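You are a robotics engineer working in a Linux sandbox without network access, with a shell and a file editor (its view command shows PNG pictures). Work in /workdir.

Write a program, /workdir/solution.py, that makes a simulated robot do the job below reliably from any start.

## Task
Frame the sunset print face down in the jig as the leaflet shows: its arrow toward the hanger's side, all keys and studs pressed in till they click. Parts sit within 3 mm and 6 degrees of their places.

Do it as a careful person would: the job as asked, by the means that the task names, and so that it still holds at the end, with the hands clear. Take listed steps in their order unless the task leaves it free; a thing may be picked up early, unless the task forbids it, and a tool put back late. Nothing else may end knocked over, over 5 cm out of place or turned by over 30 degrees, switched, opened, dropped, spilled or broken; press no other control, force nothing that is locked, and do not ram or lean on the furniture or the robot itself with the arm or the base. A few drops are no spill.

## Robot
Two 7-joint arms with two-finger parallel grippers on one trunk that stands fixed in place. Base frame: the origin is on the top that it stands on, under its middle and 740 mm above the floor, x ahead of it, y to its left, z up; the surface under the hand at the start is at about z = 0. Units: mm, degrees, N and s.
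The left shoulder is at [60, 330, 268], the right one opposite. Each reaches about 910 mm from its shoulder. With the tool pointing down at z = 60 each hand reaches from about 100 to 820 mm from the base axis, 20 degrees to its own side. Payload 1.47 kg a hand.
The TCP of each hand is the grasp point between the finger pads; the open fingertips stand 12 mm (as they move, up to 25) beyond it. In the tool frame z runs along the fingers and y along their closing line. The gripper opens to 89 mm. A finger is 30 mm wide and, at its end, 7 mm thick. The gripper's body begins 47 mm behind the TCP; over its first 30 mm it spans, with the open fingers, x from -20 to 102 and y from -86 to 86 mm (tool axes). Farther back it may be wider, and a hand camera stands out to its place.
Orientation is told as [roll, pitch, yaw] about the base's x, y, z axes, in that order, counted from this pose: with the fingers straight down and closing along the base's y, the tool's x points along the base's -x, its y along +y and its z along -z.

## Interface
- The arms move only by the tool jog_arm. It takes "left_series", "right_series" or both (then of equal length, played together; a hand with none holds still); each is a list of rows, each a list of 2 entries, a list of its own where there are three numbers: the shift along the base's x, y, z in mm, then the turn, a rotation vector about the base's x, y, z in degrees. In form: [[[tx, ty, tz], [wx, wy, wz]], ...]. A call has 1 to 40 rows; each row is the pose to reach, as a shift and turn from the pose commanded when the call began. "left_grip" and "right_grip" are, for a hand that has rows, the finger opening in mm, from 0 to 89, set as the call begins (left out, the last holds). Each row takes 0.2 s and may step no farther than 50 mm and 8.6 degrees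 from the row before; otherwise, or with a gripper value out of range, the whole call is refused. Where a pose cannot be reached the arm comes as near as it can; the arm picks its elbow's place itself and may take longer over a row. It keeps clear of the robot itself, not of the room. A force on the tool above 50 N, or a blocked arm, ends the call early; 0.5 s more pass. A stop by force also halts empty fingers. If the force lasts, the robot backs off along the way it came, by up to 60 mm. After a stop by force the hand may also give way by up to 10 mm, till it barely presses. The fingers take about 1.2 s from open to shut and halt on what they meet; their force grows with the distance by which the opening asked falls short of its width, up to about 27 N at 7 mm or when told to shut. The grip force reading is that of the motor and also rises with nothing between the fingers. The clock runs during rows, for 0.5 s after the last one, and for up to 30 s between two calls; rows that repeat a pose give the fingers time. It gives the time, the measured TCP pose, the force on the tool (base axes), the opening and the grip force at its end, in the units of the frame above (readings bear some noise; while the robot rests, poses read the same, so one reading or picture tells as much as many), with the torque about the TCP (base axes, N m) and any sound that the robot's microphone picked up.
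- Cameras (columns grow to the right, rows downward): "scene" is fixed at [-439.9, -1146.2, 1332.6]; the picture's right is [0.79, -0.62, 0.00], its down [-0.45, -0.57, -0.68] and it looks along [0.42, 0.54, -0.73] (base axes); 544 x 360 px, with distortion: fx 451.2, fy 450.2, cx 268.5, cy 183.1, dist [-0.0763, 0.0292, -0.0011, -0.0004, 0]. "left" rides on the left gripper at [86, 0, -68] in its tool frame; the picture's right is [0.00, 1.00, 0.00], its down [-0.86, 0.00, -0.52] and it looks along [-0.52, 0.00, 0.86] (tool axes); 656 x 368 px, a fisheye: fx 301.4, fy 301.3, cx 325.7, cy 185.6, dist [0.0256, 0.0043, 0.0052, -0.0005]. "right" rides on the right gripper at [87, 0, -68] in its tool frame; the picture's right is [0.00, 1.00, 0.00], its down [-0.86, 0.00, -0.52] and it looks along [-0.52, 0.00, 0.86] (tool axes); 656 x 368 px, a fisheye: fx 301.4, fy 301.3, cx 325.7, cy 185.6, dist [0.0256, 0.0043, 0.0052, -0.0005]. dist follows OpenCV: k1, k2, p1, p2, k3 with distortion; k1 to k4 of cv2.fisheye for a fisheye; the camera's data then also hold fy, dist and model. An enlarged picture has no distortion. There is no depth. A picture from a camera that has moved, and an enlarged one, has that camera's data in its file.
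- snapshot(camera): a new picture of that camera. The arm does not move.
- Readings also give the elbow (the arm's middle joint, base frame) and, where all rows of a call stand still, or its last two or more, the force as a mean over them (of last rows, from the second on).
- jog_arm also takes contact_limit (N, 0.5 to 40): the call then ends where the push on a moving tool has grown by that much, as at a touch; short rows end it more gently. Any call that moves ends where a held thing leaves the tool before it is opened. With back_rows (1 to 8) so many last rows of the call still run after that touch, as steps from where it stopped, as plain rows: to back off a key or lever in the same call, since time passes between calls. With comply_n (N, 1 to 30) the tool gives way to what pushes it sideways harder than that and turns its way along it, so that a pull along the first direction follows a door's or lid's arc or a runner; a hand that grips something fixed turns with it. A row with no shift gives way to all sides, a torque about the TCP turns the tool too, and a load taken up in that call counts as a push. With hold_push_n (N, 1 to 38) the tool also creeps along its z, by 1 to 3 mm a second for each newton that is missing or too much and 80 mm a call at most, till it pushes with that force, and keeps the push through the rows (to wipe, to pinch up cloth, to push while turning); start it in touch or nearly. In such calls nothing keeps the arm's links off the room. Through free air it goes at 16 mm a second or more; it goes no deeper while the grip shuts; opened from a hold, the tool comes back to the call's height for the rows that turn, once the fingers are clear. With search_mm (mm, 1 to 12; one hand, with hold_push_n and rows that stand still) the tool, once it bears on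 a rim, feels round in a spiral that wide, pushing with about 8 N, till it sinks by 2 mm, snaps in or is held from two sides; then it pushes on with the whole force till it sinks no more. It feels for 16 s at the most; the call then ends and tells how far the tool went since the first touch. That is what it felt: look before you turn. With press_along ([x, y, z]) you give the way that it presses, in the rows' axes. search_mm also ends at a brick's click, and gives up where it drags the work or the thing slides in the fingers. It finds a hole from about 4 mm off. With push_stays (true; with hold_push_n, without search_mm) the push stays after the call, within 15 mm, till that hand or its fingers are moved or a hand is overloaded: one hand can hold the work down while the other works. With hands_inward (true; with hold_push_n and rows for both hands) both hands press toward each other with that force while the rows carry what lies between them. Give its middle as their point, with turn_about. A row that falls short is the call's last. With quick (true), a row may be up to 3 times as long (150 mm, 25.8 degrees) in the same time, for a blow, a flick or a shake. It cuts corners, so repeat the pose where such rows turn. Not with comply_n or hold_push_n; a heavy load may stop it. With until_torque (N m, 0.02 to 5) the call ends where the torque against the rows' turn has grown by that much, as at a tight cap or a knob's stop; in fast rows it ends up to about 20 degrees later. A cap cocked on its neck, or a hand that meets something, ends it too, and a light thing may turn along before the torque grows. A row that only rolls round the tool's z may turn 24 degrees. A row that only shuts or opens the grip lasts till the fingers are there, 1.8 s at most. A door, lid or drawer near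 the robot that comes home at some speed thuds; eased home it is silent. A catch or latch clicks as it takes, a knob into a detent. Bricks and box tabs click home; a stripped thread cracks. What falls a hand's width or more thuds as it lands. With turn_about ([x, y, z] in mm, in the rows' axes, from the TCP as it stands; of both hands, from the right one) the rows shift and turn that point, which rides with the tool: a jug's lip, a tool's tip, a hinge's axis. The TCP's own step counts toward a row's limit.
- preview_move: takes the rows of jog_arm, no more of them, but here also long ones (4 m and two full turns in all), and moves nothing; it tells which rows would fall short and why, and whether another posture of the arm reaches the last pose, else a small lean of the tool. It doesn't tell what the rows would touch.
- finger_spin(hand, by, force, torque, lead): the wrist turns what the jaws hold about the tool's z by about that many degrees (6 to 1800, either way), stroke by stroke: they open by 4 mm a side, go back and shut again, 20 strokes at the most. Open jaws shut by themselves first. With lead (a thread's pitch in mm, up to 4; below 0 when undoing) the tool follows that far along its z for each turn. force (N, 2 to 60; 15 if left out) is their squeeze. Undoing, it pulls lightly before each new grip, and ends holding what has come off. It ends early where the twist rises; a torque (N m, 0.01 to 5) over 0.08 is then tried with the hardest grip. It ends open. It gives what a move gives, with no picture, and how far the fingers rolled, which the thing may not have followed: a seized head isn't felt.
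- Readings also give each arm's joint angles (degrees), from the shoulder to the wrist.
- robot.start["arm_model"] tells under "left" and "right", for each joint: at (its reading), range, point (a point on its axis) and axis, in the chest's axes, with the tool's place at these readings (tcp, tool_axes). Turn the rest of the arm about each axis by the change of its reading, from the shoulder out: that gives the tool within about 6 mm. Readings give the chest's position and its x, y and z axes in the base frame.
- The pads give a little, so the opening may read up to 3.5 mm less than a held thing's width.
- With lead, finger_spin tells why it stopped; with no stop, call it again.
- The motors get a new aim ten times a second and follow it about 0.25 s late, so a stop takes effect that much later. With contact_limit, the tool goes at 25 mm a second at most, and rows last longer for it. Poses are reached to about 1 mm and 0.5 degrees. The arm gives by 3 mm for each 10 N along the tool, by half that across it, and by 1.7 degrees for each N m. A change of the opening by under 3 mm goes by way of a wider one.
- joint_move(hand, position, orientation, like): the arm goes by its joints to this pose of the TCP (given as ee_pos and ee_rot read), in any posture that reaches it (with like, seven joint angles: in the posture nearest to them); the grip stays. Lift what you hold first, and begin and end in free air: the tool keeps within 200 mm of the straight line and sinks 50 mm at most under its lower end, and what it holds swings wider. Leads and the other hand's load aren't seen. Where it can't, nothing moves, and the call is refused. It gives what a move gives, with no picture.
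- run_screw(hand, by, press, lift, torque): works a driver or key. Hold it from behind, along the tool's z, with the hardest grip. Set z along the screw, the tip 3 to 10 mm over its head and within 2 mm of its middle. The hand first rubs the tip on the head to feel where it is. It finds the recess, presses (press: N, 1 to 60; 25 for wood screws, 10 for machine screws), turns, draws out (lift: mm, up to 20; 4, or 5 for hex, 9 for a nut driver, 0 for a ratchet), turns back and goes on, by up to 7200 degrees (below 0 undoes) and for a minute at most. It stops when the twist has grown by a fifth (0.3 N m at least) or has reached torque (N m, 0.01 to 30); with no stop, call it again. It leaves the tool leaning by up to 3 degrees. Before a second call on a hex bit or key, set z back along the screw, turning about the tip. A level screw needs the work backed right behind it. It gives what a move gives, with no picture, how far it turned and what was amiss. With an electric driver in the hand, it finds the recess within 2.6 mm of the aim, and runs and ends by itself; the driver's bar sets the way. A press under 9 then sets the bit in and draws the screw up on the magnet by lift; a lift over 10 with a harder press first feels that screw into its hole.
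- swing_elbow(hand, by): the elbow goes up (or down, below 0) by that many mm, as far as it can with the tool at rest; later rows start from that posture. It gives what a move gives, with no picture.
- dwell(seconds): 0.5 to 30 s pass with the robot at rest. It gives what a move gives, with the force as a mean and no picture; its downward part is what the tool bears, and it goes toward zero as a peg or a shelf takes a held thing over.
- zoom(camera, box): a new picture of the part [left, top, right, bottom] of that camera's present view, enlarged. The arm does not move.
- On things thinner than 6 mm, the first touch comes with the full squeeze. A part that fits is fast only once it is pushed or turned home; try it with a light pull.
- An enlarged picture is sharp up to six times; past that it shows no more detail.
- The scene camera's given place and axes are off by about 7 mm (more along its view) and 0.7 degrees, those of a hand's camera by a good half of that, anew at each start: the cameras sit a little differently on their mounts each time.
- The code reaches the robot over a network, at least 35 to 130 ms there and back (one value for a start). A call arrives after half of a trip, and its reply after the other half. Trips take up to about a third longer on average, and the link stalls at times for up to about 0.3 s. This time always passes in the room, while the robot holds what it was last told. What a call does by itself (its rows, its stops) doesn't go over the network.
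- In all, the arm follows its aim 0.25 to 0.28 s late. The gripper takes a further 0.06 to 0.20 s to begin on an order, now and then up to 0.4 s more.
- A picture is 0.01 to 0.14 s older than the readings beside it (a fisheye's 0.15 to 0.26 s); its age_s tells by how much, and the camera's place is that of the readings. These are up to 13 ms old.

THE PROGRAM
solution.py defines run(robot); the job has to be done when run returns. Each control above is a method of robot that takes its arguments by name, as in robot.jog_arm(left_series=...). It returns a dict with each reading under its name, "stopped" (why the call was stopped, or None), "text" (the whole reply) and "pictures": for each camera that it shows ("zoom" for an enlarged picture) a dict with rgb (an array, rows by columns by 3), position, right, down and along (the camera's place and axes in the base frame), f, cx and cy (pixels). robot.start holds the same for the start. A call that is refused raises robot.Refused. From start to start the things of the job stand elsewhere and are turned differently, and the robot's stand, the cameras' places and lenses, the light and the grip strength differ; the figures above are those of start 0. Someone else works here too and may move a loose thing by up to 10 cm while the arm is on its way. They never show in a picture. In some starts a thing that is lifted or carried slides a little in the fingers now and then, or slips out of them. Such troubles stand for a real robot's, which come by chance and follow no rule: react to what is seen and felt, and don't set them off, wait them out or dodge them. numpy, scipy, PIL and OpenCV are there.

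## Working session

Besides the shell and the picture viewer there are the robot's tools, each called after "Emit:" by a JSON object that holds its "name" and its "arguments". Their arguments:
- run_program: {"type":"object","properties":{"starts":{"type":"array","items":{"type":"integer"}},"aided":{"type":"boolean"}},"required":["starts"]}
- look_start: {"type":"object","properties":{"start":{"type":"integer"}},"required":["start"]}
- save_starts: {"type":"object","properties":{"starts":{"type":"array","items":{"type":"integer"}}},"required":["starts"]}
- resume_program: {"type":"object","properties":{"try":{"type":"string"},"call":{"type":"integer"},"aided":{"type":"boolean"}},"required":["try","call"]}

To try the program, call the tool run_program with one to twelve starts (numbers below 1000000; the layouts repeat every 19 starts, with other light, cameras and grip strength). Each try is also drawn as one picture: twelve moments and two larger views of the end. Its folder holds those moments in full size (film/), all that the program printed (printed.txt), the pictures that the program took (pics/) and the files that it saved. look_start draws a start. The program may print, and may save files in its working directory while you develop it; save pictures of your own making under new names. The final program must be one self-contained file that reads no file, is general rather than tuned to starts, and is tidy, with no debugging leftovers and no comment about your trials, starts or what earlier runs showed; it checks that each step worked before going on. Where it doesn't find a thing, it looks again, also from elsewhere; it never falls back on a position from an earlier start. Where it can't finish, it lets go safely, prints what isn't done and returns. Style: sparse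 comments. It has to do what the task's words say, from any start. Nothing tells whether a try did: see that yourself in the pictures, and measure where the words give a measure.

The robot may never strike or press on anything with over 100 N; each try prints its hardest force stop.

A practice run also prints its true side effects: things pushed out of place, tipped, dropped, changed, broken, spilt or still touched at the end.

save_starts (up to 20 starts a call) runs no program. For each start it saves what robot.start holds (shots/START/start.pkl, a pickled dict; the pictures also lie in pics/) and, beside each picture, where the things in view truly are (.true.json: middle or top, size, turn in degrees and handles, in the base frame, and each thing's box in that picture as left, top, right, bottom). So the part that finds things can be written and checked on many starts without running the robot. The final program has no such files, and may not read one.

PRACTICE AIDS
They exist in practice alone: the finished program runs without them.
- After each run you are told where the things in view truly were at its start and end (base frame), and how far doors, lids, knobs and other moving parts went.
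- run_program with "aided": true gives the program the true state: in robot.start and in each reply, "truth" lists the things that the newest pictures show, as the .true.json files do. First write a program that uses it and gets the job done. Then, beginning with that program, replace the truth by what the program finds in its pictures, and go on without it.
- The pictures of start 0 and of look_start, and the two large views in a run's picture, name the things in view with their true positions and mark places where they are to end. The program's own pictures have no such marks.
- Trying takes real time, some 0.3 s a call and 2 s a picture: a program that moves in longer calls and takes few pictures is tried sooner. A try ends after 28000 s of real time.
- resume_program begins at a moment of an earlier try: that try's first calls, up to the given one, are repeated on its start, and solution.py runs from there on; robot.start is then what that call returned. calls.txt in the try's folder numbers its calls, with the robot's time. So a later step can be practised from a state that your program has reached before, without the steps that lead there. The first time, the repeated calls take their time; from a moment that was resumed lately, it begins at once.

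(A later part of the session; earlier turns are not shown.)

View /tmp/a.png

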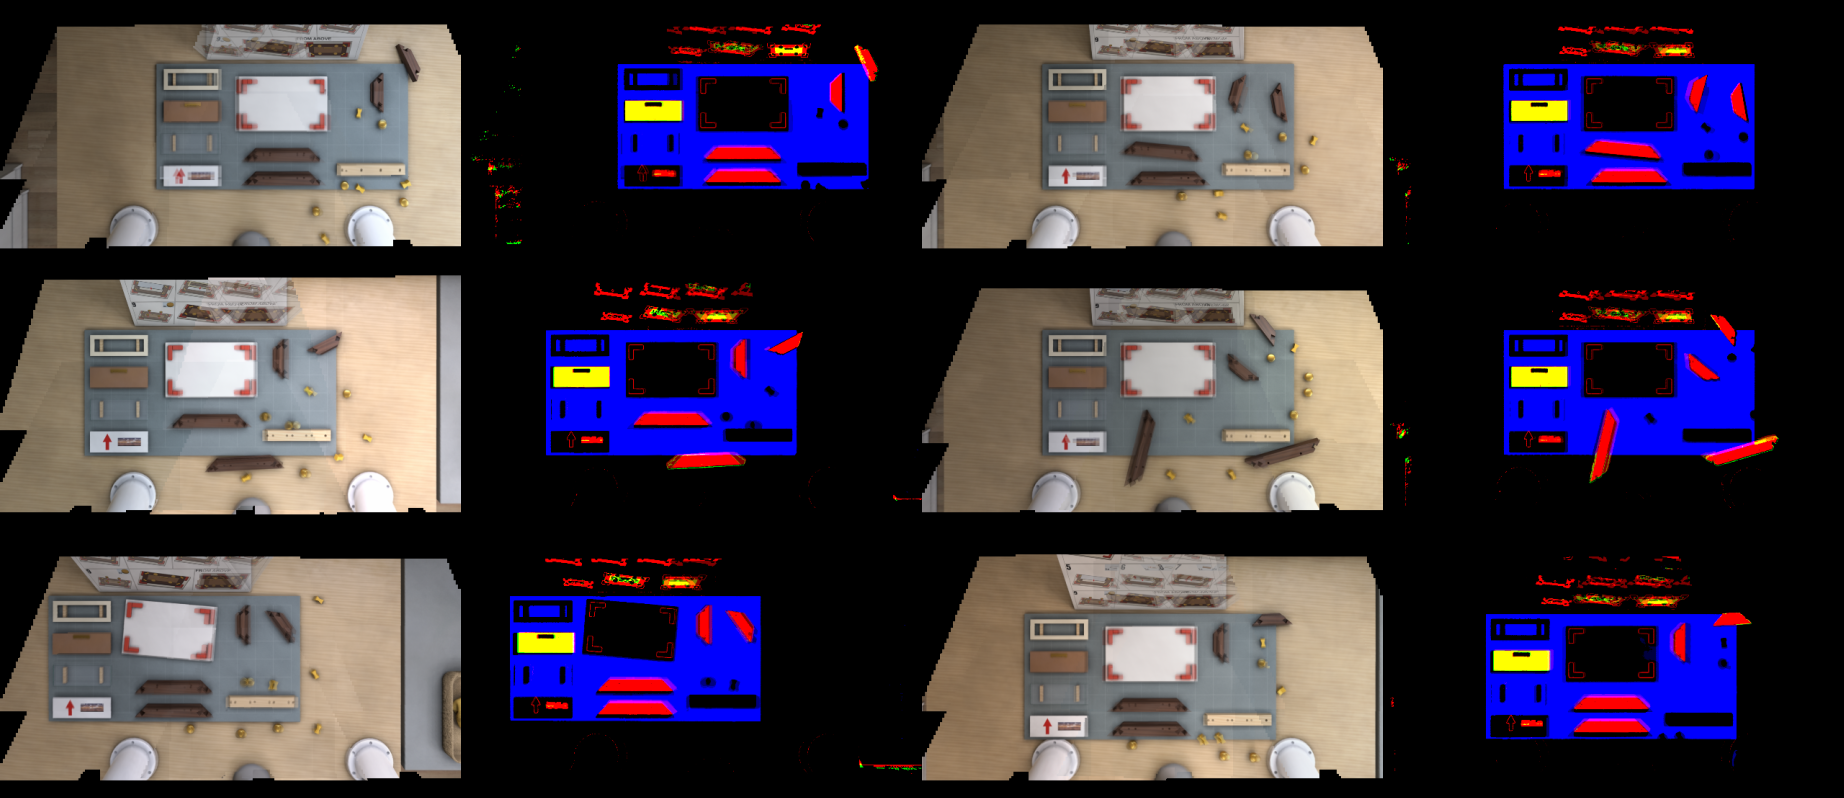

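```bash
cd /workdir && ls . src dev && cat src/a_base.py src/b_shapes.py
```

```text
.:
dev
pics
runs
shots
solution.py
src
start0

dev:
exp1.py
exp2.py
gather.py
lib0.py
log.py
mont.py
off.py
params.py

src:
a_base.py
b_shapes.py
c_vision.py
d_find.py
e_hand.py
"""Assembles the panorama frame in its jig, in the order of the leaflet."""
import itertools

import cv2
import numpy as np
from scipy.spatial import ConvexHull
from scipy.spatial.transform import Rotation

inv = np.linalg.inv
norm = np.linalg.norm


class Trouble(Exception):
    """A step did not work."""


# ---------------------------------------------------------------- poses

def pose(p=(0, 0, 0), yaw=0.0, pitch=0.0, roll=0.0):
    T = np.eye(4)
    T[:3, :3] = Rotation.from_euler("xyz", [roll, pitch, yaw], degrees=True).as_matrix()
    T[:3, 3] = p
    return T


DOWN = pose(pitch=180)


def apply(T, points):
    return np.asarray(points, float) @ T[:3, :3].T + T[:3, 3]


def shifted(T, d):
    T = T.copy()
    T[:3, 3] += d
    return T


def raised(T, dz):
    return shifted(T, (0, 0, dz))


def nudged(T, step):
    """T shifted by step[:3] and turned about its own origin by step[3:] (degrees)."""
    T = shifted(T, step[:3])
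    T[:3, :3] = Rotation.from_rotvec(step[3:], degrees=True).as_matrix() @ T[:3, :3]
    return T


def between(A, B):
    """The step that nudges A to B."""
    turn = Rotation.from_matrix(B[:3, :3] @ A[:3, :3].T).as_rotvec(degrees=True)
    return np.r_[B[:3, 3] - A[:3, 3], turn]


def wrap(angle):
    return (angle + 180.0) % 360.0 - 180.0


def heading(v):
    return np.degrees(np.arctan2(v[1], v[0]))


def tilt(T):
    return np.degrees(np.arccos(np.clip(T[2, 2], -1, 1)))


def unit(v):
    return v / np.maximum(norm(v, axis=-1, keepdims=True), 1e-9)


def tool_angles(T):
    """Yaw, pitch and roll of a tool pose, as the robot counts them."""
    return Rotation.from_matrix((T @ DOWN)[:3, :3]).as_euler("xyz", degrees=True)[::-1]


# ---------------------------------------------------------------- shapes

def rectangle(x0, x1, y0, y1):
    return [(x0, y0), (x1, y0), (x1, y1), (x0, y1)]


def circle(x, y, r, n=24):
    return [(x + r * np.cos(a), y + r * np.sin(a)) for a in np.arange(n) * 2 * np.pi / n]


def prism(outline, *levels):
    return np.array([(x, y, z) for z in levels for x, y in outline], float)


def block(x0, x1, y0, y1, z0, z1):
    return prism(rectangle(x0, x1, y0, y1), z0, z1)


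def rounded(corners, r):
    core = corners - r * np.sign(corners - corners.mean(0))
    ball = unit(np.array([v for v in itertools.product((-2, -1, 0, 1, 2), repeat=3) if any(v)], float))
    return (core[:, None] + r * ball).reshape(-1, 3)


def loop(outline, z):
    points = prism(outline, z)
    return list(zip(points, np.roll(points, -1, 0)))


def posts(outline, z0, z1):
    return list(zip(prism(outline, z0), prism(outline, z1)))


def cage(outline, z0, z1):
    return loop(outline, z0) + loop(outline, z1) + posts(outline, z0, z1)


def along(edges, spacing):
    """Points spread along edges, with their directions."""
    points, ways = [np.zeros((0, 3))], [np.zeros((0, 3))]
    for a, b in edges:
        n = max(1, int(norm(b - a) / spacing))
        points.append(a + np.outer((np.arange(n) + 1) / (n + 1), b - a))
        ways.append(np.tile(unit(b - a), (n, 1)))
    return np.vstack(points), np.vstack(ways)


class Solid:
    """A convex body."""

    def __init__(self, points):
        hull = ConvexHull(points)
        self.corners = points[hull.vertices]
        self.planes = np.unique(hull.equations.round(5), axis=0)
        self.middle = (points.min(0) + points.max(0)) / 2
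        self.radius = norm(points - self.middle, axis=1).max()

    def gap(self, points):
        return (points @ self.planes[:, :3].T + self.planes[:, 3]).max(1)

    def hides(self, points, eye, margin):
        rays = eye - points
        near = norm(np.cross(unit(rays), self.middle - points), axis=1) < self.radius + abs(margin)
        if near.any():
            room = -(points[near] @ self.planes[:, :3].T + self.planes[:, 3] - margin)
            rate = rays[near] @ self.planes[:, :3].T + 1e-9
            enter = np.where(rate < 0, room / rate, 0).max(1)
            leave = np.where(rate > 0, room / rate, 1).min(1)
            near[near] = np.maximum(enter, 0) < np.minimum(leave, 1)
        return near


class Shape:
    """Convex solids, with the sharp edges and the smooth bodies whose outlines a camera sees."""

    def __init__(self, name, solids, edges=(), smooth=(), spacing=3.0):
        self.name, self.smooth, self.spacing = name, smooth, spacing
        self.solids = [Solid(s) for s in solids]
        self.corners = np.vstack([s.corners for s in self.solids])
        self.radius = norm(self.corners, axis=1).max()
        self.edge_points = along(edges, spacing)

    def hides(self, points, eye, margin):
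        return np.any([s.hides(points, eye, margin) for s in self.solids], axis=0)

    def gap(self, points):
        return np.min([s.gap(points) for s in self.solids], axis=0)

    def outline(self, eye):
        """The edge points that are seen from eye, with their directions."""
        points, ways = self.edge_points
        for body in self.smooth:
            ahead = unit(body.mean(0) - eye)
            across = np.linalg.svd(ahead[None])[2][1:]
            flat = (body - eye) @ across.T / ((body - eye) @ ahead)[:, None]
            rim = body[cv2.convexHull(np.float32(flat * 1e3), returnPoints=False)[:, 0]]
            more = along([e for e in zip(rim, np.roll(rim, -1, 0)) if norm(e[1] - e[0]) > 0.8], self.spacing)
            points, ways = np.vstack([points, more[0]]), np.vstack([ways, more[1]])
        seen = ~self.hides(points, eye, -0.05)
        return points[seen], ways[seen]


def make_rail(name, length, holes=()):
    """x runs along the rail, y toward its lip."""
    tip = length / 2

    def corner(across, depth):
        return tip - 15.8 - (across + depth) / 2 ** 0.5, 2.8 + (across - depth) / 2 ** 0.5

    half = [(tip, -13), corner(-3.7, 0), corner(-7, 11.2), corner(7, 11.2), corner(3.7, 0), (tip - 25.9, 12.9)]
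    top = half + [(-x, y) for x, y in half[::-1]]
    foot = [top[0], (tip - 31, 18), (31 - tip, 18), top[11]]
    solids = [prism(foot, -9, LIP - 9), prism([top[0], top[5], top[6], top[11]], -9, -3)]
    for piece in (half[:3] + [(half[2][0] - 1, -13)], half[3:] + [(half[3][0] - 1, 12.9)],
                  [(-5, -13), (half[2][0], -13), half[2], half[3], (-5, half[3][1])],
                  rectangle(-5, half[3][0], -13, 12.9)):
        solids += [prism(piece, -9, 9) * (side, 1, 1) for side in (1, -1)]
    edges = loop(top, 9) + posts([top[0], top[11]], -9, 9) + loop(foot, -9) + loop(foot, LIP - 9)[1:2]
    for x in holes:
        edges += loop(circle(x, 7, 2.9, 16), 9)
    return Shape(name, solids, edges, spacing=2.0)


def make_key():
    wing = [(0, -3.3), (10.9, -6.2), (10.9, 6.2), (0, 3.3)]
    solids = [prism(wing, -6.4, 6.4) * (side, 1, 1) for side in (1, -1)] + [block(-10.9, 10.9, -3.3, 3.3, -6.4, 6.4)]
    return Shape("key", solids, cage(wing + [(-10.9, 6.2), (-10.9, -6.2)], -6.4, 6.4), spacing=1.2)


def make_stud():
    """The origin is in the middle of the head's straight side; the pin points down."""
    def turned(profile, n):
        return np.vstack([prism(circle(0, 0, r, n), z) for r, z in profile])

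    dome = [(11 * np.cos(a) ** 0.87, 3.5 + 3 * np.sin(a) ** 0.87) for a in np.radians([0, 12, 25, 40, 55, 70, 85])]
    head, pin = [(11, -3.5)] + dome, [(2.5, -3.5), (2.5, -PIN_END)]
    return Shape("stud", [turned(head, 16), turned(pin, 8)], smooth=[turned(head, 48), turned(pin, 16)], spacing=1.2)


def make_sheet(name, thickness, marks=()):
    """The origin is in the middle of the top face; the arrow and the hanger lie toward y."""
    outline = rectangle(-78.15, 78.15, -28.15, 28.15)
    return Shape(name, [prism(outline, -thickness, 0)], loop(outline, 0) + loop(outline, -thickness) + list(marks))


def make_jig():
    """The origin is in the middle of the plate's top."""
    stops = [stop * (x, y, 1) for x in (1, -1) for y in (1, -1)
             for stop in (block(105.5, 117.3, 27.5, 67.3, 0, 6.9), block(77.5, 105.4, 55.5, 67.3, 0, 6.9))]
    bodies = [rounded(b, 1.7) for b in [block(-125, 125, -75, 75, -12, 0)] + stops]
    return Shape("jig", bodies, smooth=bodies, spacing=4.0)


MAT_TOP, LIP, RAIL_TOP, PIN_END = 9.0, 5.0, 18.0, 14.0
ARROW = [(-32, 22), (-44.5, 0), (-36.7, 0), (-36.7, -21.5), (-27.3, -21.5), (-27.3, 0), (-19.5, 0)]

JIG, KEY, STUD = make_jig(), make_key(), make_stud()
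LONG_RAIL, SHORT_RAIL = make_rail("long rail", 209.6, (-45, 45)), make_rail("short rail", 109.6)
PANE = make_sheet("pane", 2)
MOUNT = make_sheet("mount", 3, loop(rectangle(-67, 67, -17, 17), 0))
PRINT = make_sheet("print", 3, loop(ARROW, 0) + loop(rectangle(-3.5, 58.8, -11.2, 11.2), 0))
BACKING = make_sheet("backing", 4, loop(rectangle(-22, 22, 12, 21), 2)[1:])
RAILS, SHEETS = (LONG_RAIL, SHORT_RAIL), (PANE, MOUNT, PRINT, BACKING)

RESTS = [pose((x, 250, MAT_TOP + 8), -90) for x in (-132, -44, 44, 132)]
MAT = Shape("mat", [block(-175, 175, -350, 350, 0, MAT_TOP)]
            + [apply(rest, block(x - 4, x + 4, -22, 22, -8, 0)) for rest in RESTS for x in (-49, 49)],
            loop(rectangle(-175, 175, -350, 350), MAT_TOP), spacing=10.0)
RACK_HOLES = (-80, -26.7, 26.7, 80)
RACK = Shape("rack", [block(-14, 14, -94, 94, -14, 0)], loop(rectangle(-14, 14, -94, 94), 0)
             + [edge for y in RACK_HOLES for edge in loop(circle(0, y, 3.2, 16), 0)])
LEAFLET = Shape("leaflet", [np.vstack([block(184, 370, -215, 215, 0, 8), block(325, 370, -215, 215, 270, 280)])])

FINGER = Shape("finger", [block(-15, 15, 0, 7, -38, 0), block(-9, 9, 3, 13, -50, -12),
                          np.vstack([block(-14, 14, 3, 20, -50, -40), block(-14, 14, 3, 42, -85, -60)])])


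def finger_reach(opening):
    """How far the fingertips stand beyond the TCP."""
    return np.interp(opening, (0, 14, 26, 40, 56, 70, 80, 89), (24.2, 25.2, 25.2, 24.0, 21.7, 18.5, 15.4, 12.0))


def fingers(tool, opening):
    return [(FINGER, tool @ pose(yaw=turn) @ pose((0, opening / 2, finger_reach(opening)))) for turn in (0, 180)]
```

```bash
cd /workdir && cat src/c_vision.py src/d_find.py
```

```text
# ---------------------------------------------------------------- fitting shapes to pictures

# Tests on log(R/G) and log(G/B), both counted from the mat's.
COLOURS = {
    "mat": lambda r, y: (abs(r) < 0.04) & (abs(y) < 0.05),
    "white": lambda r, y: (abs(r - 0.08) < 0.045) & (abs(y - 0.02) < 0.05),
    "cream": lambda r, y: (abs(r - 0.11) < 0.045) & (abs(y - 0.13) < 0.055),
    "walnut": lambda r, y: (r > 0.16) & (r < 0.55) & (r - y > 0.03),
    "board": lambda r, y: (abs(r - 0.32) < 0.07) & (abs(r - y - 0.07) < 0.05),
    "brass": lambda r, y: (y - r > 0.19) & (y > 0.3) & (r > 0.04) & (r < 0.6),
    "red": lambda r, y: (r > 0.5) & (r - y > 0.36),
}


class View:
    """An enlarged picture of a hand's camera."""

    def __init__(self, picture, hand):
        self.rgb = cv2.GaussianBlur(np.float32(picture["rgb"]), (0, 0), 0.8)
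        self.f, self.centre = picture["f"], np.array([picture["cx"], picture["cy"]])
        self.hand, self.tool, self.opening = hand, hand.tool, hand.opening
        self.tint = -np.diff(np.log(cv2.GaussianBlur(self.rgb, (0, 0), 1.0) + 4), axis=2)

    @property
    def camera(self):
        return self.tool @ self.hand.mount

    def pixels(self, points, camera=None):
        q = apply(inv(self.camera if camera is None else camera), points)
        return q[..., :2] / np.maximum(q[..., 2:], 1.0) * self.f + self.centre

    def on_level(self, pixels, z):
        flat = (np.asarray(pixels, float) - self.centre) / self.f
        C = self.camera
        rays = flat @ C[:3, :2].T + C[:3, 2]
        return C[:3, 3] + rays * (z - C[2, 3]) / np.minimum(rays[..., 2:], -1e-3)

    def mask(self, colour):
        red, yellow = np.moveaxis(self.tint - self.hand.grey, 2, 0)
        return np.float32(COLOURS[colour](red, yellow))

    def scale(self, point):
        """Pixels per mm at a point."""
        return self.f / max(apply(inv(self.camera), point)[2], 1.0)

    def shows(self, points, others=(), border=4):
        uv = self.pixels(points)
        seen = ((uv > border) & (uv < np.array(self.rgb.shape[1::-1]) - border - 1)).all(1)
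        for shape, T in [*others, *fingers(self.tool, self.opening)]:
            back = inv(T)
            seen &= ~shape.hides(apply(back, points), apply(back, self.camera[:3, 3]), 0.3 if shape is FINGER else -0.3)
        return seen


def camera_pose(picture):
    T = np.eye(4)
    T[:3] = np.column_stack([picture[k] for k in ("right", "down", "along", "position")])
    return T


def sample(image, uv):
    uv = np.float32(uv)
    return cv2.remap(image, uv[..., 0], uv[..., 1], cv2.INTER_LINEAR, borderMode=cv2.BORDER_REPLICATE)


def find_edges(view, shape, T, reach, others=()):
    """Looks across each seen edge of the shape, up to reach mm, for the picture's edge."""
    points, ways = shape.outline(apply(inv(T), view.camera[:3, 3]))
    seen = view.shows(apply(T, points), others)
    points, ways = points[seen], ways[seen]
    if not len(points):
        return points, np.zeros((0, 2)), np.zeros(0), np.zeros(0)
    uv = view.pixels(apply(T, points))
    way = unit(view.pixels(apply(T, points + 0.1 * ways)) - uv)
    normal = way[:, ::-1] * (1, -1)
    scale = view.scale(T[:3, 3])
    span = max(2.5, reach * scale)
    steps = np.arange(-int(span) - 2, int(span) + 3, 0.5)
    line = uv[:, None] + normal[:, None] * steps[:, None]
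    profile = np.mean([sample(view.rgb, line + way[:, None] * s * max(1.0, 0.3 * scale)) for s in range(-2, 3)], axis=0)
    profile = np.sqrt(profile + 8)
    profile = 2.5 * profile - 1.5 * profile.mean(2, keepdims=True)
    slope = norm(np.gradient(profile, axis=1), axis=2) * 2
    peak = (slope[:, 1:-1] >= slope[:, :-2]) & (slope[:, 1:-1] > slope[:, 2:])
    score = peak * slope[:, 1:-1] * np.exp(-(steps[1:-1] / span) ** 2)
    rows, best = np.arange(len(uv)), score.argmax(1) + 1
    a, b, c = (slope[rows, best + k] for k in (-1, 0, 1))
    offset = steps[best] + 0.25 * np.clip((a - c) / np.minimum(a - 2 * b + c, -1e-6), -1, 1)
    weight = np.clip((b - 0.03) / 0.15, 0, 1) * (score.max(1) > 0)
    return points, normal, (uv * normal).sum(1) + offset, weight


def solve(misses, weights, tolerance, prior, x):
    """Robust Gauss-Newton on misses(x), counted in tolerances, beside the plain residuals prior(x)."""
    def slopes(f, value):
        return np.column_stack([(f(x + 1e-3 * e) - value) * 1e3 for e in np.eye(len(x))])

    r, p = misses(x), prior(x)
    J, P = slopes(misses, r), slopes(prior, p)
    step = np.zeros(len(x))
    for _ in range(5):
        w = 0.3 * weights / tolerance ** 2 / (1 + ((r + J @ step) / tolerance) ** 2) ** 2
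        step = -np.linalg.solve(J.T @ (J * w[:, None]) + P.T @ P, J.T @ (w * r) + P.T @ p)
    return x + step


LYING = (20, 20, 0.05, 0.05, 0.05, 20)
FREE = (10, 10, 10, 20, 20, 20)


def fit(shape, guess, views, slack=LYING, reach=3.0, others=(), axes=np.eye(3)):
    """Fits a shape's edges to the views. slack: how far it may shift and turn from the guess, about axes.

    Gives the pose and the share of its seen edges that the pictures bear out."""
    x = np.zeros(6)
    share = 0.0
    scales = [v.scale(guess[:3, 3]) for v in views]

    def moved(x):
        return nudged(guess, np.r_[axes @ x[:3], axes @ x[3:]])

    def misses(x):
        T = moved(x)
        return np.concatenate([(v.pixels(apply(T, p)) * n).sum(1) - d for v, (p, n, d, _) in zip(views, found)])

    for span in np.geomspace(reach, 0.4, 6 if reach > 1 else 3):
        found = [find_edges(v, shape, moved(x), span, others) for v in views]
        weights = np.concatenate([e[3] for e in found])
        if len(weights) < 10:
            return guess, 0.0
        scale = np.concatenate([np.full(len(e[3]), s) for e, s in zip(found, scales)])
        x = solve(misses, weights, np.maximum(1.2, 0.7 * span * scale), lambda x: x / slack, x)
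        share = np.mean(weights * (np.abs(misses(x)) < np.maximum(1.0, 0.3 * scale)))
    return moved(x), share


def seek(shape, guesses, views, enough, **options):
    """The best fit from several guesses."""
    best = guesses[0], 0.0
    for guess in guesses:
        best = max(best, fit(shape, guess, views, **options), key=lambda found: found[1])
        if best[1] >= enough:
            break
    return best


def calibrate(hand, jig, views):
    """Finds how the camera sits on the hand, and the jig's pose, from several views of the jig."""
    seen = []
    for view in views:
        offsets = sorted(itertools.product((0, -8, 8), (0, -8, 8), (0, -8, 8, -16, 16)), key=lambda d: norm(d[:2]))
        guesses = [shifted(jig, view.camera[:3, :3] @ d) for d in offsets]
        seen.append(seek(JIG, guesses, [view], 0.85, slack=(10, 10, 10, 0.7, 0.7, 5), reach=7)[0])

    def misses(x):
        mount, T = hand.mount @ nudged(np.eye(4), x[:6]), nudged(jig, x[6:])
        return np.concatenate([(v.pixels(apply(T, p), v.tool @ mount) * n).sum(1) - d
                               for v, (p, n, d, _) in zip(views, found)])

    x, slack = np.zeros(12), np.array([4, 4, 8, 0.5, 0.5, 0.5, 20, 20, 0.03, 0.02, 0.02, 10])
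    found = [find_edges(v, JIG, T, 0.8) for v, T in zip(views, seen)]
    for tolerance in (60, 20, 8, 3, 1.5):
        x = solve(misses, np.concatenate([e[3] for e in found]), tolerance, lambda x: x / slack, x)
    return hand.mount @ nudged(np.eye(4), x[:6]), nudged(jig, x[6:]), np.mean(np.abs(misses(x)) < 1.2)


# ---------------------------------------------------------------- finding things

def patch(colour, z, *outlines):
    """Points on a shape that have a colour."""
    points = []
    for outline in map(np.float32, outlines):
        low, high = outline.min(0), outline.max(0)
        step = max(2.0, np.sqrt(np.prod(high - low) / 1500))
        points += [(x, y, z) for x in np.arange(low[0], high[0], step) for y in np.arange(low[1], high[1], step)
                   if cv2.pointPolygonTest(outline, (float(x), float(y)), True) > 1]
    return colour, np.array(points, float)


def mirrored(*outlines):
    return [np.array(o) * (x, y) for o in outlines for x in (1, -1) for y in (1, -1)]


PATCHES = {
    MAT: [patch("mat", MAT_TOP, rectangle(-175, 175, -350, 350))],
    JIG: [patch("red", 7, *mirrored(rectangle(105.5, 117.5, 27.5, 67.5), rectangle(77.5, 105.5, 55.5, 67.5)))],
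    LONG_RAIL: [patch("walnut", 9, [(-105, -13), (105, -13), (79, 13), (-79, 13)])],
    SHORT_RAIL: [patch("walnut", 9, [(-55, -13), (55, -13), (29, 13), (-29, 13)])],
    MOUNT: [patch("cream", 0, *mirrored(rectangle(0, 78, 17, 28), rectangle(67, 78, 0, 17)))],
    PRINT: [patch("white", 0, rectangle(-78, -46, -28, 28), rectangle(60, 78, -28, 28),
                  rectangle(-20, 60, 12, 28), rectangle(-20, 60, -28, -12)), patch("red", 0, ARROW)],
    BACKING: [patch("board", 0, rectangle(-78, 78, -28, 9), rectangle(-78, -25, 9, 28), rectangle(25, 78, 9, 28)),
              patch("brass", 2, rectangle(-22, 22, 12, 21))],
    PANE: [],
}
CHART = np.dstack(np.meshgrid(np.arange(-40, 700, 2.0), np.arange(-580, 700, 2.0), indexing="ij"))


def learn_grey(hand, views):
    """Takes the bluest large surface ahead of the robot, the mat, as this camera's grey."""
    points = prism(CHART[110:270:3, 120:460:3].reshape(-1, 2), MAT_TOP)
    tints = np.vstack([sample(v.tint, v.pixels(points)[None])[0][v.shows(points)] for v in views])
    warmth = tints.sum(1)
    hand.grey = np.median(tints[warmth < np.percentile(warmth, 8) + 0.05], axis=0)


def chart(views, image_of, z):
    """The views' images as seen from above on the level z, and where they are known."""
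    points = np.dstack([CHART, np.full(CHART.shape[:2], z)])
    total, count = np.zeros((2, *CHART.shape[:2]), np.float32)
    for view in views:
        seen = view.shows(points[::3, ::3].reshape(-1, 3)).reshape(points[::3, ::3].shape[:2])
        seen = cv2.resize(np.float32(seen), total.shape[::-1]) > 0.99
        total += seen * sample(image_of(view), view.pixels(points))
        count += seen
    return total / np.maximum(count, 1), count > 0


def stamp(points, yaw, half):
    image = np.zeros((2 * half + 1,) * 2, np.float32)
    cells = np.round(apply(pose(yaw=yaw), points)[:, :2] / 2).astype(int) + half
    image[cells[:, 0], cells[:, 1]] = 1
    return image


def best_spots(scores, yaws, count):
    top, which = np.max(scores, axis=0), np.argmax(scores, axis=0)
    spots = []
    for _ in range(count):
        i, j = np.unravel_index(top.argmax(), top.shape)
        if top[i, j] > 0.15:
            spots.append((CHART[i, j], yaws[which[i, j]]))
        cv2.circle(top, (int(j), int(i)), 10, -1, -1)
    return spots


def colour_spots(shape, views, z, count):
    """Places and headings at which the colours look most like the shape."""
    charts = [chart(views, lambda v, c=colour: v.mask(c), z)[0] for colour, _ in PATCHES[shape]]
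    half, yaws = int(shape.radius / 2) + 8, np.arange(0, 360, 4.0)
    fill = np.ones((9, 9) if shape is MAT else (2, 2))
    scores = []
    for yaw in yaws:
        score = 0
        for colours, (_, points) in zip(charts, PATCHES[shape]):
            inside = cv2.morphologyEx(stamp(points, yaw, half), cv2.MORPH_CLOSE, fill)
            ring = cv2.dilate(inside, np.ones((13, 13))) - cv2.dilate(inside, np.ones((7, 7)))
            kernel = (inside / inside.sum() - 0.6 * ring / ring.sum()) / len(charts)
            score = score + cv2.filter2D(colours, -1, kernel, borderType=cv2.BORDER_CONSTANT)
        scores.append(score)
    return best_spots(scores, yaws, count)


def coloured(shape, T, views, others=()):
    """The share of the shape's seen surface that has its colour."""
    shares = [1.0]
    for colour, points in PATCHES[shape]:
        points = apply(T, points[::3])
        hits = np.concatenate([sample(v.mask(colour), v.pixels(points)[None])[0][v.shows(points, others)] for v in views])
        shares.append(hits.mean() if len(hits) > 5 else 0.0)
    return min(shares)


def silhouette(view, things, corner, size, zoom=1.0):
    image = np.zeros(size, np.uint8)
    for shape, T in things:
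        for solid in shape.solids:
            uv = np.clip((view.pixels(apply(T, solid.corners)) - corner) * zoom, -3000, 3000)
            cv2.fillConvexPoly(image, cv2.convexHull(np.int32(uv * 16)), 1, shift=4)
    return image > 0


class Glint:
    """The brass that one view shows round a point."""

    def __init__(self, view, point, others=()):
        self.view = view
        self.zoom = 2.5 / view.scale(point)
        self.corner = view.pixels(point) - 60 / self.zoom
        uv = np.dstack(np.meshgrid(np.arange(120), np.arange(120))) / self.zoom + self.corner
        hidden = self.drawn([*fingers(view.tool, view.opening), *others])
        self.open = ~hidden & ((uv > 0) & (uv < np.array(view.rgb.shape[1::-1]) - 1)).all(2)
        brass = cv2.morphologyEx(np.uint8(sample(view.mask("brass"), uv) > 0.5), cv2.MORPH_OPEN, np.ones((2, 2)))
        blobs = cv2.findContours(brass, cv2.RETR_EXTERNAL, cv2.CHAIN_APPROX_SIMPLE)[0]
        blobs = [b for b in blobs if cv2.pointPolygonTest(b, (60, 60), True) > -20]
        self.brass = (cv2.drawContours(brass * 0, blobs, -1, 1, -1) > 0) & self.open

    def drawn(self, things):
        return silhouette(self.view, things, self.corner, (120, 120), self.zoom)

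    def overlap(self, shape, T):
        drawn = self.drawn([(shape, T)]) & self.open
        return (drawn & self.brass).sum() / max((drawn | self.brass).sum(), 1)

    def offset(self, shape, T):
        """Pixels from the shape's silhouette to the brass."""
        drawn = self.drawn([(shape, T)]) & self.open
        if not drawn.any() or not self.brass.any():
            return np.zeros(2)
        return (np.argwhere(self.brass).mean(0) - np.argwhere(drawn).mean(0))[::-1] / self.zoom

    def centred(self, shape, T):
        uv = self.view.pixels(T[:3, 3]) + self.offset(shape, T)
        return shifted(T, self.view.on_level(uv, T[2, 3]) - T[:3, 3])


def brass_spots(view):
    """Pixels in the middle of brass blobs of about a key's or stud's size."""
    brass = cv2.morphologyEx(np.uint8(view.mask("brass")), cv2.MORPH_OPEN, np.ones((3, 3)))
    spots = []
    for blob in cv2.findContours(brass, cv2.RETR_EXTERNAL, cv2.CHAIN_APPROX_NONE)[0]:
        inside = np.float32(np.argwhere(cv2.drawContours(brass * 0, [blob], -1, 1, -1))[:, ::-1])
        area = len(inside) / view.scale(view.on_level(inside.mean(0), 15)) ** 2
        if blob.min() < 2 or (blob.max((0, 1)) > np.array(brass.shape[::-1]) - 3).any():
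            continue
        if 120 < area < 680:
            spots.append(inside.mean(0))
        elif 680 <= area < 1300:
            side = (inside - inside.mean(0)) @ np.linalg.eigh(np.cov(inside.T))[1][:, 1] > 0
            spots += [inside[side].mean(0), inside[~side].mean(0)]
    return spots


RESTING = ([(KEY, pose(yaw=a, pitch=p, roll=r)) for a in range(0, 180, 15) for p, r in ((0, 0), (0, 90), (90, 0))]
           + [(STUD, pose()), (STUD, pose(pitch=180))] + [(STUD, pose(yaw=a, pitch=90)) for a in range(0, 360, 20)])
LEANING = ([(KEY, pose(yaw=a, pitch=p, roll=r)) for a in range(0, 180, 20) for p in (-40, -20, 0, 20, 40)
            for r in range(-80, 100, 20)]
           + [(STUD, pose(yaw=a, pitch=p)) for a in range(0, 360, 24) for p in (25, 50, 70, 115, 145)])


def resting_on(shape, T, z):
    return raised(T, z - apply(T, shape.corners)[:, 2].min())


def fit_brass(shape, guess, glints, slack, others=(), reach=1.5):
    """Fits a key or stud; the score counts both its edges and its silhouette."""
    T, share = fit(shape, guess, [g.view for g in glints], slack, reach, others)
    overlap = np.mean([g.overlap(shape, T) for g in glints])
    return 0.5 * share + 0.5 * np.clip((overlap - 0.65) / 0.28, -1, 1), shape, T


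def identify_brass(view, uv, views, ground, others=()):
    """Score, shape and pose of the key or stud at a pixel. ground gives the height of what lies under a point."""
    floor = ground(view.on_level(uv, 15))
    floor = ground(view.on_level(uv, floor + 9))
    point = view.on_level(uv, floor + 9)
    floors = {ground(point + (x, y, 0)) for x in (-14, 0, 14) for y in (-14, 0, 14)}
    views = [view] + [v for v in views if v is not view and v.shows(point + block(-9, 9, -9, 9, 0, 5), others).all()]
    glints = [Glint(v, point) for v in views[:3]]

    def best(guesses, count, slack):
        guesses = [(shape, glints[0].centred(shape, T)) for shape, T in guesses]
        guesses.sort(key=lambda g: -sum(glint.overlap(*g) for glint in glints))
        return max((fit_brass(*g, glints, slack, others) for g in guesses[:count]), key=lambda f: f[0])

    found = best([(s, resting_on(s, shifted(T, point), z)) for s, T in RESTING for z in floors], 5, LYING)
    if found[0] < (0.85 if len(floors) > 1 else 0.6):
        leaning = best([(s, resting_on(s, shifted(T, point), min(floors))) for s, T in LEANING], 8, (5, 5, 2, 15, 15, 15))
        if leaning[0] > found[0] + 0.08:
            return leaning
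    return found
```

```bash
cd /workdir && cat src/e_hand.py dev/log.py dev/off.py
```

```text
# ---------------------------------------------------------------- the hands

class Hand:
    def __init__(self, robot, side):
        self.robot, self.side, self.sign = robot, side, 1 if side == "left" else -1
        self.shoulder = np.array([60.0, 330 * self.sign, 0])
        self.read(robot.start)
        self.aim, self.asked = self.tool, self.opening
        self.lens = robot.start["pictures"][side]
        self.mount = inv(self.tool) @ camera_pose(self.lens)
        self.grey = None

    def read(self, reply):
        roll, pitch, yaw = reply[f"{self.side}_ee_rot"]
        self.tool = pose(reply[f"{self.side}_ee_pos"], yaw, pitch, roll) @ DOWN
        self.opening, self.force = reply[f"{self.side}_opening"], np.array(reply[f"{self.side}_force"])
        self.wrist = self.sign * reply[f"{self.side}_joint angles"][6]
        self.text = reply["text"]

    def rows(self, poses):
        return [[step[:3].tolist(), step[3:].tolist()] for step in (between(self.aim, T) for T in poses)]

    def play(self, poses, grip=None, **options):
        """Runs through the poses and tells whether the hand came to the last one."""
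        if grip is not None and grip != self.asked:
            options[f"{self.side}_grip"] = self.asked = float(grip)
        while poses:
            part = list(itertools.takewhile(lambda T: norm(between(self.aim, T)[3:]) < 150, poses[:40]))
            reply = self.robot.jog_arm(**{f"{self.side}_series": self.rows(part)}, **options)
            self.read(reply)
            move = between(self.aim, part[-1])[:3]
            self.aim, poses = part[-1], poses[len(part):]
            options.pop(f"{self.side}_grip", None)
            miss = between(self.aim, self.tool)
            if "row's line" in self.text:
                self.aim = shifted(self.aim, unit(move) * (unit(move) @ miss[:3]))
                return False
            if reply["stopped"] or norm(miss) > 7:
                self.aim = self.tool
                return False
        return True

    def learn(self, gain):
        """Takes part of what the resting hand is off by as a lasting offset of its aim."""
        miss = between(self.aim, self.tool)
        self.aim = nudged(self.aim, np.r_[gain * miss[:3], (norm(miss[3:]) > 0.55) * 0.7 * miss[3:]])

    def twist(self, T):
        """How far the wrist is turned from the middle of its range at a pose."""
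        return wrap(tool_angles(T)[0] - heading(T[:3, 3] - self.shoulder) - 180)

    def way(self, A, B, step=42.0):
        """Poses from A to B that keep off the arm's own base and within the wrist's range."""
        ends = np.array([T[:3, 3] - self.shoulder for T in (A, B)])
        angles = np.array([[self.twist(T), *tool_angles(T)[1:]] for T in (A, B)])
        if A is self.aim:
            angles[0, 0] = self.wrist + wrap(angles[0, 0] - self.wrist)
        nearest = min(230, *norm(ends[:, :2], axis=1))
        for count in itertools.count(1 + int(norm(ends[1] - ends[0]) / step)):
            poses = [A]
            for t in np.arange(1, count + 1) / count:
                p, (twist, pitch, roll) = (1 - t, t) @ ends, (1 - t, t) @ angles
                p[:2] *= max(1.0, nearest / norm(p[:2]))
                poses.append(pose(p + self.shoulder, twist + heading(p) + 180, pitch, roll) @ DOWN)
            steps = np.array([between(*pair) for pair in zip(poses, poses[1:])])
            if norm(steps[:, :3], axis=1).max() < 49 and norm(steps[:, 3:], axis=1).max() < 8:
                return poses[1:]

    def ways(self, stops, step=42.0):
        return [T for pair in zip([self.aim] + stops, stops) for T in self.way(*pair, step)]

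    def go(self, *stops, grip=None, step=42.0, rest=2):
        poses = self.ways(list(stops), step)
        last = between(stops[-1], ([self.aim] + poses)[-2])
        poses[-1:] = [nudged(stops[-1], last * share) for share in (0.3, 0.08, 0.02)[:3 * rest]] + [stops[-1]] * (1 + rest)
        if not self.play(poses, grip):
            raise Trouble(f"the {self.side} hand was held up on its way")

    def line(self, target, step):
        move = between(self.aim, target)
        count = 1 + int(max(norm(move[:3]) / step, norm(move[3:]) / 5))
        return [nudged(self.aim, move * k / count) for k in range(1, count + 1)]

    def settle(self, target, tolerance=0.4):
        """Corrects the hand's place in free air till it reads within the tolerance."""
        for attempt in range(12):
            if not self.play(self.line(target, 5)):
                raise Trouble(f"the {self.side} hand was held up")
            if norm(between(self.tool, target)[:3] * (1, 1, 0.4)) < tolerance + 0.025 * attempt:
                return
            self.learn(0.35)

    def push(self, force, **options):
        """Presses straight down."""
        self.play([self.aim] * 4, hold_push_n=force, **options)

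    def feel(self, target, limit, step=3.0):
        """Goes straight to a pose and tells whether it came there without a touch."""
        return self.play(self.line(target, step), contact_limit=limit)

    def grip(self, opening):
        self.play([self.aim], opening)

    def zoom(self, box):
        picture = self.robot.zoom(camera=self.side, box=[int(v) for v in box])["pictures"]["zoom"]
        return View(picture, self)

    def look(self, points):
        """A picture that takes in the points as far as it can."""
        q = apply(inv(self.tool @ self.mount), points)
        angle = np.arctan2(norm(q[:, :2], axis=1), q[:, 2])[:, None]
        uv = unit(q[:, :2]) * angle * (1 + self.lens["dist"][0] * angle ** 2) * self.lens["f"] + (self.lens["cx"], self.lens["cy"])
        size = np.array(self.lens["rgb"].shape[1::-1])
        half = int(np.clip(np.ptp(uv, axis=0).max() / 2 + 6, 30, size[1] / 2))
        middle = np.int32(np.clip((uv.min(0) + uv.max(0)) / 2, half, size - half))
        return self.zoom([*(middle - half), *(middle + half)])

    def viewpoint(self, point, distance, twist, pitch=0.0):
        T = pose(yaw=heading(point - self.shoulder) + 180 + twist, pitch=pitch) @ DOWN
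        return shifted(T, point - apply(T, self.mount[:3, 3] + distance * unit(np.array([-0.4, 0, 1]))))

    def park(self):
        self.go(raised(self.aim, max(0, 200 - self.aim[2, 3])), pose((230, 580 * self.sign, 280), 180 + 30 * self.sign) @ DOWN, rest=0)


import pickle as _pk, time as _time
_LOG=open('log.txt','w'); _V=[]
np.set_printoptions(precision=2,suppress=True,linewidth=200)
def log(*a): print(*a,file=_LOG,flush=True)
class _Robot:
    def __init__(s,r): s.r=r; s.start=r.start; s.Refused=r.Refused; s.n=0; s.truth=r.start.get('truth'); s.t=0
    def __getattr__(s,name):
        def f(**k):
            r=getattr(s.r,name)(**k); s.n+=1
            if r.get('truth'): s.truth=r['truth']
            if name=='jog_arm':
                d='left' if 'left_series' in k else 'right'; s.t=r['t']
                o={a:b for a,b in k.items() if 'series' not in a}
                tail=' | '.join(l for l in r['text'].split('\n') if l and not l.startswith(('left_','right_','chest','t:','head','left joints','right joints')))
                log(f"   #{s.n} t{r['t']:.0f} {d[0]} n{len(k[d+'_series'])} d{np.round(k[d+'_series'][-1][0],1)} {o or ''} -> {r[d+'_ee_pos']} {r[d+'_ee_rot']} F{r[d+'_force']} M{r[d+'_moment']} o{r[d+'_opening']} g{r[d+'_grasp_force']} {tail[:400].replace('the force on the tool changed by as much as was asked; the commanded pose now lies on the row'+chr(39)+'s line, as far along as the tool got','touch')}".replace(', ',','))
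            elif name=='preview_move': log(f"   #{s.n} preview {r['text'][:200]}")
            else: log(f"   #{s.n} {name} v{len(_V)} {r.get('right_ee_pos','')}")
            return r
        return f
_vi=View.__init__
def _vinit(s,picture,hand):
    _vi(s,picture,hand); p=dict(picture); p['rgb']=cv2.imencode('.png',p['rgb'],[cv2.IMWRITE_PNG_COMPRESSION,1])[1]; s.n=len(_V); _V.append(1)
    with open('views.pk','ab') as f: _pk.dump(dict(pic=p,side=hand.side,tool=hand.tool,opening=hand.opening,mount=hand.mount,grey=hand.grey),f)
View.__init__=_vinit
def P(T): return np.r_[T[:3,3],Rotation.from_matrix(T[:3,:3]).as_euler('xyz',degrees=True)[::-1]]
import sys,glob,pickle,types,os
os.chdir('/workdir')
for _f in sorted(glob.glob('src/*.py')): exec(compile(open(_f).read(),_f,'exec'))
np.set_printoptions(precision=2,suppress=True,linewidth=170)
def load(s):
    d=pickle.load(open(sorted(glob.glob(f'runs/00[67]_start{s}/views.pkl'))[-1],'rb'))
    H={k:types.SimpleNamespace(mount=d['mount'][k],side=k) for k in('left','right')}
    V=[]
    for v in d['V']:
        p=dict(v['pic']); p['rgb']=cv2.imdecode(p['rgb'],1); h=H[v['side']]; h.tool=v['tool']; h.opening=v['opening']
        w=View(p,h); w.tag=v['tag']; w.raw=p['rgb']; V.append(w)
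    return H,V,d['truth']
def calib(H,V,tr,verbose=False):
    t=[t for t in tr if t['name']=='framing jig'][0]; out={}
    for k,h in H.items():
        m0=h.mount; h.mount,J,q=calibrate(h,pose((*t['centre'][:2],21),t['yaw']),[v for v in V if v.hand is h and v.tag in('jig','survey') and v.shows(apply(pose((*t['centre'][:2],22),t['yaw']),prism(rectangle(-110,110,-60,60),7))).sum()>=2])
        out[k]=J
        if verbose: print(k[0],between(np.eye(4),inv(m0)@h.mount),between(pose((*t['centre'][:2],21),t['yaw']),J),round(q,2))
    return out
def draw(v,things,im=None,others=(),col=(0,255,0)):
    im=np.uint8(v.rgb).copy() if im is None else im
    for shape,T in things:
        p,_=shape.outline(apply(inv(T),v.camera[:3,3])); p=apply(T,p)
        if len(p):
            for u in v.pixels(p[v.shows(p,others)]): cv2.circle(im,tuple(int(c) for c in np.round(u*16)),16,col,-1,cv2.LINE_AA,4)
    return im
def mont(ims,cols,sc=1,out='/tmp/a.png'):
    ims=[cv2.resize(i,None,fx=sc,fy=sc,interpolation=cv2.INTER_AREA) for i in ims]
    h=max(i.shape[0] for i in ims); w=max(i.shape[1] for i in ims)
    W=np.zeros((h*((len(ims)+cols-1)//cols),w*cols,3),np.uint8)
    for k,i in enumerate(ims): W[h*(k//cols):h*(k//cols)+i.shape[0],w*(k%cols):w*(k%cols)+i.shape[1]]=i if i.ndim==3 else i[...,None]
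    cv2.imwrite(out,W[...,::-1])
def ortho(v,T,x0,x1,y0,y1,z,res):
    X,Y=np.meshgrid(np.arange(x0,x1,1/res),np.arange(y1,y0,-1/res))
    return np.uint8(sample(v.rgb,v.pixels(apply(T,np.dstack([X,Y,X*0+z])))))
def yawof(T): return heading(T[:3,0])
STARTS=[0,2,3,4,5,6,8,9,11,12,17]
def full(s):
    H,V,tr=load(s); f=f'/tmp/cal{s}.pk'
    if not os.path.exists(f): J=calib(H,V,tr); pickle.dump((J,{k:h.mount for k,h in H.items()}),open(f,'wb'))
    J,m=pickle.load(open(f,'rb'))
    for k in H: H[k].mount=m[k]
    sv=[v for v in V if v.tag=='survey']
    for h in H.values(): learn_grey(h,[v for v in sv if v.hand is h])
    return H,V,tr,J,sv
def views(run):
    d=sorted(glob.glob(f'runs/{run}*'))[-1] if not os.path.isdir(f'runs/{run}') else f'runs/{run}'
    V=[]; f=open(d+'/views.pk','rb')
    while True:
        try: v=pickle.load(f)
        except EOFError: break
        V.append(v)
    class L:
        def __len__(s): return len(V)
        def __getitem__(s,i):
            v=V[i]; p=dict(v['pic']); p['rgb']=cv2.imdecode(p['rgb'],1)
            w=View(p,types.SimpleNamespace(mount=v['mount'],side=v['side'],tool=v['tool'],opening=v['opening'],grey=v['grey'])); w.raw=p['rgb']; w.pic=p; return w
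    return L()
def P(T): return np.r_[T[:3,3],Rotation.from_matrix(T[:3,:3]).as_euler('xyz',degrees=True)[::-1]]
```

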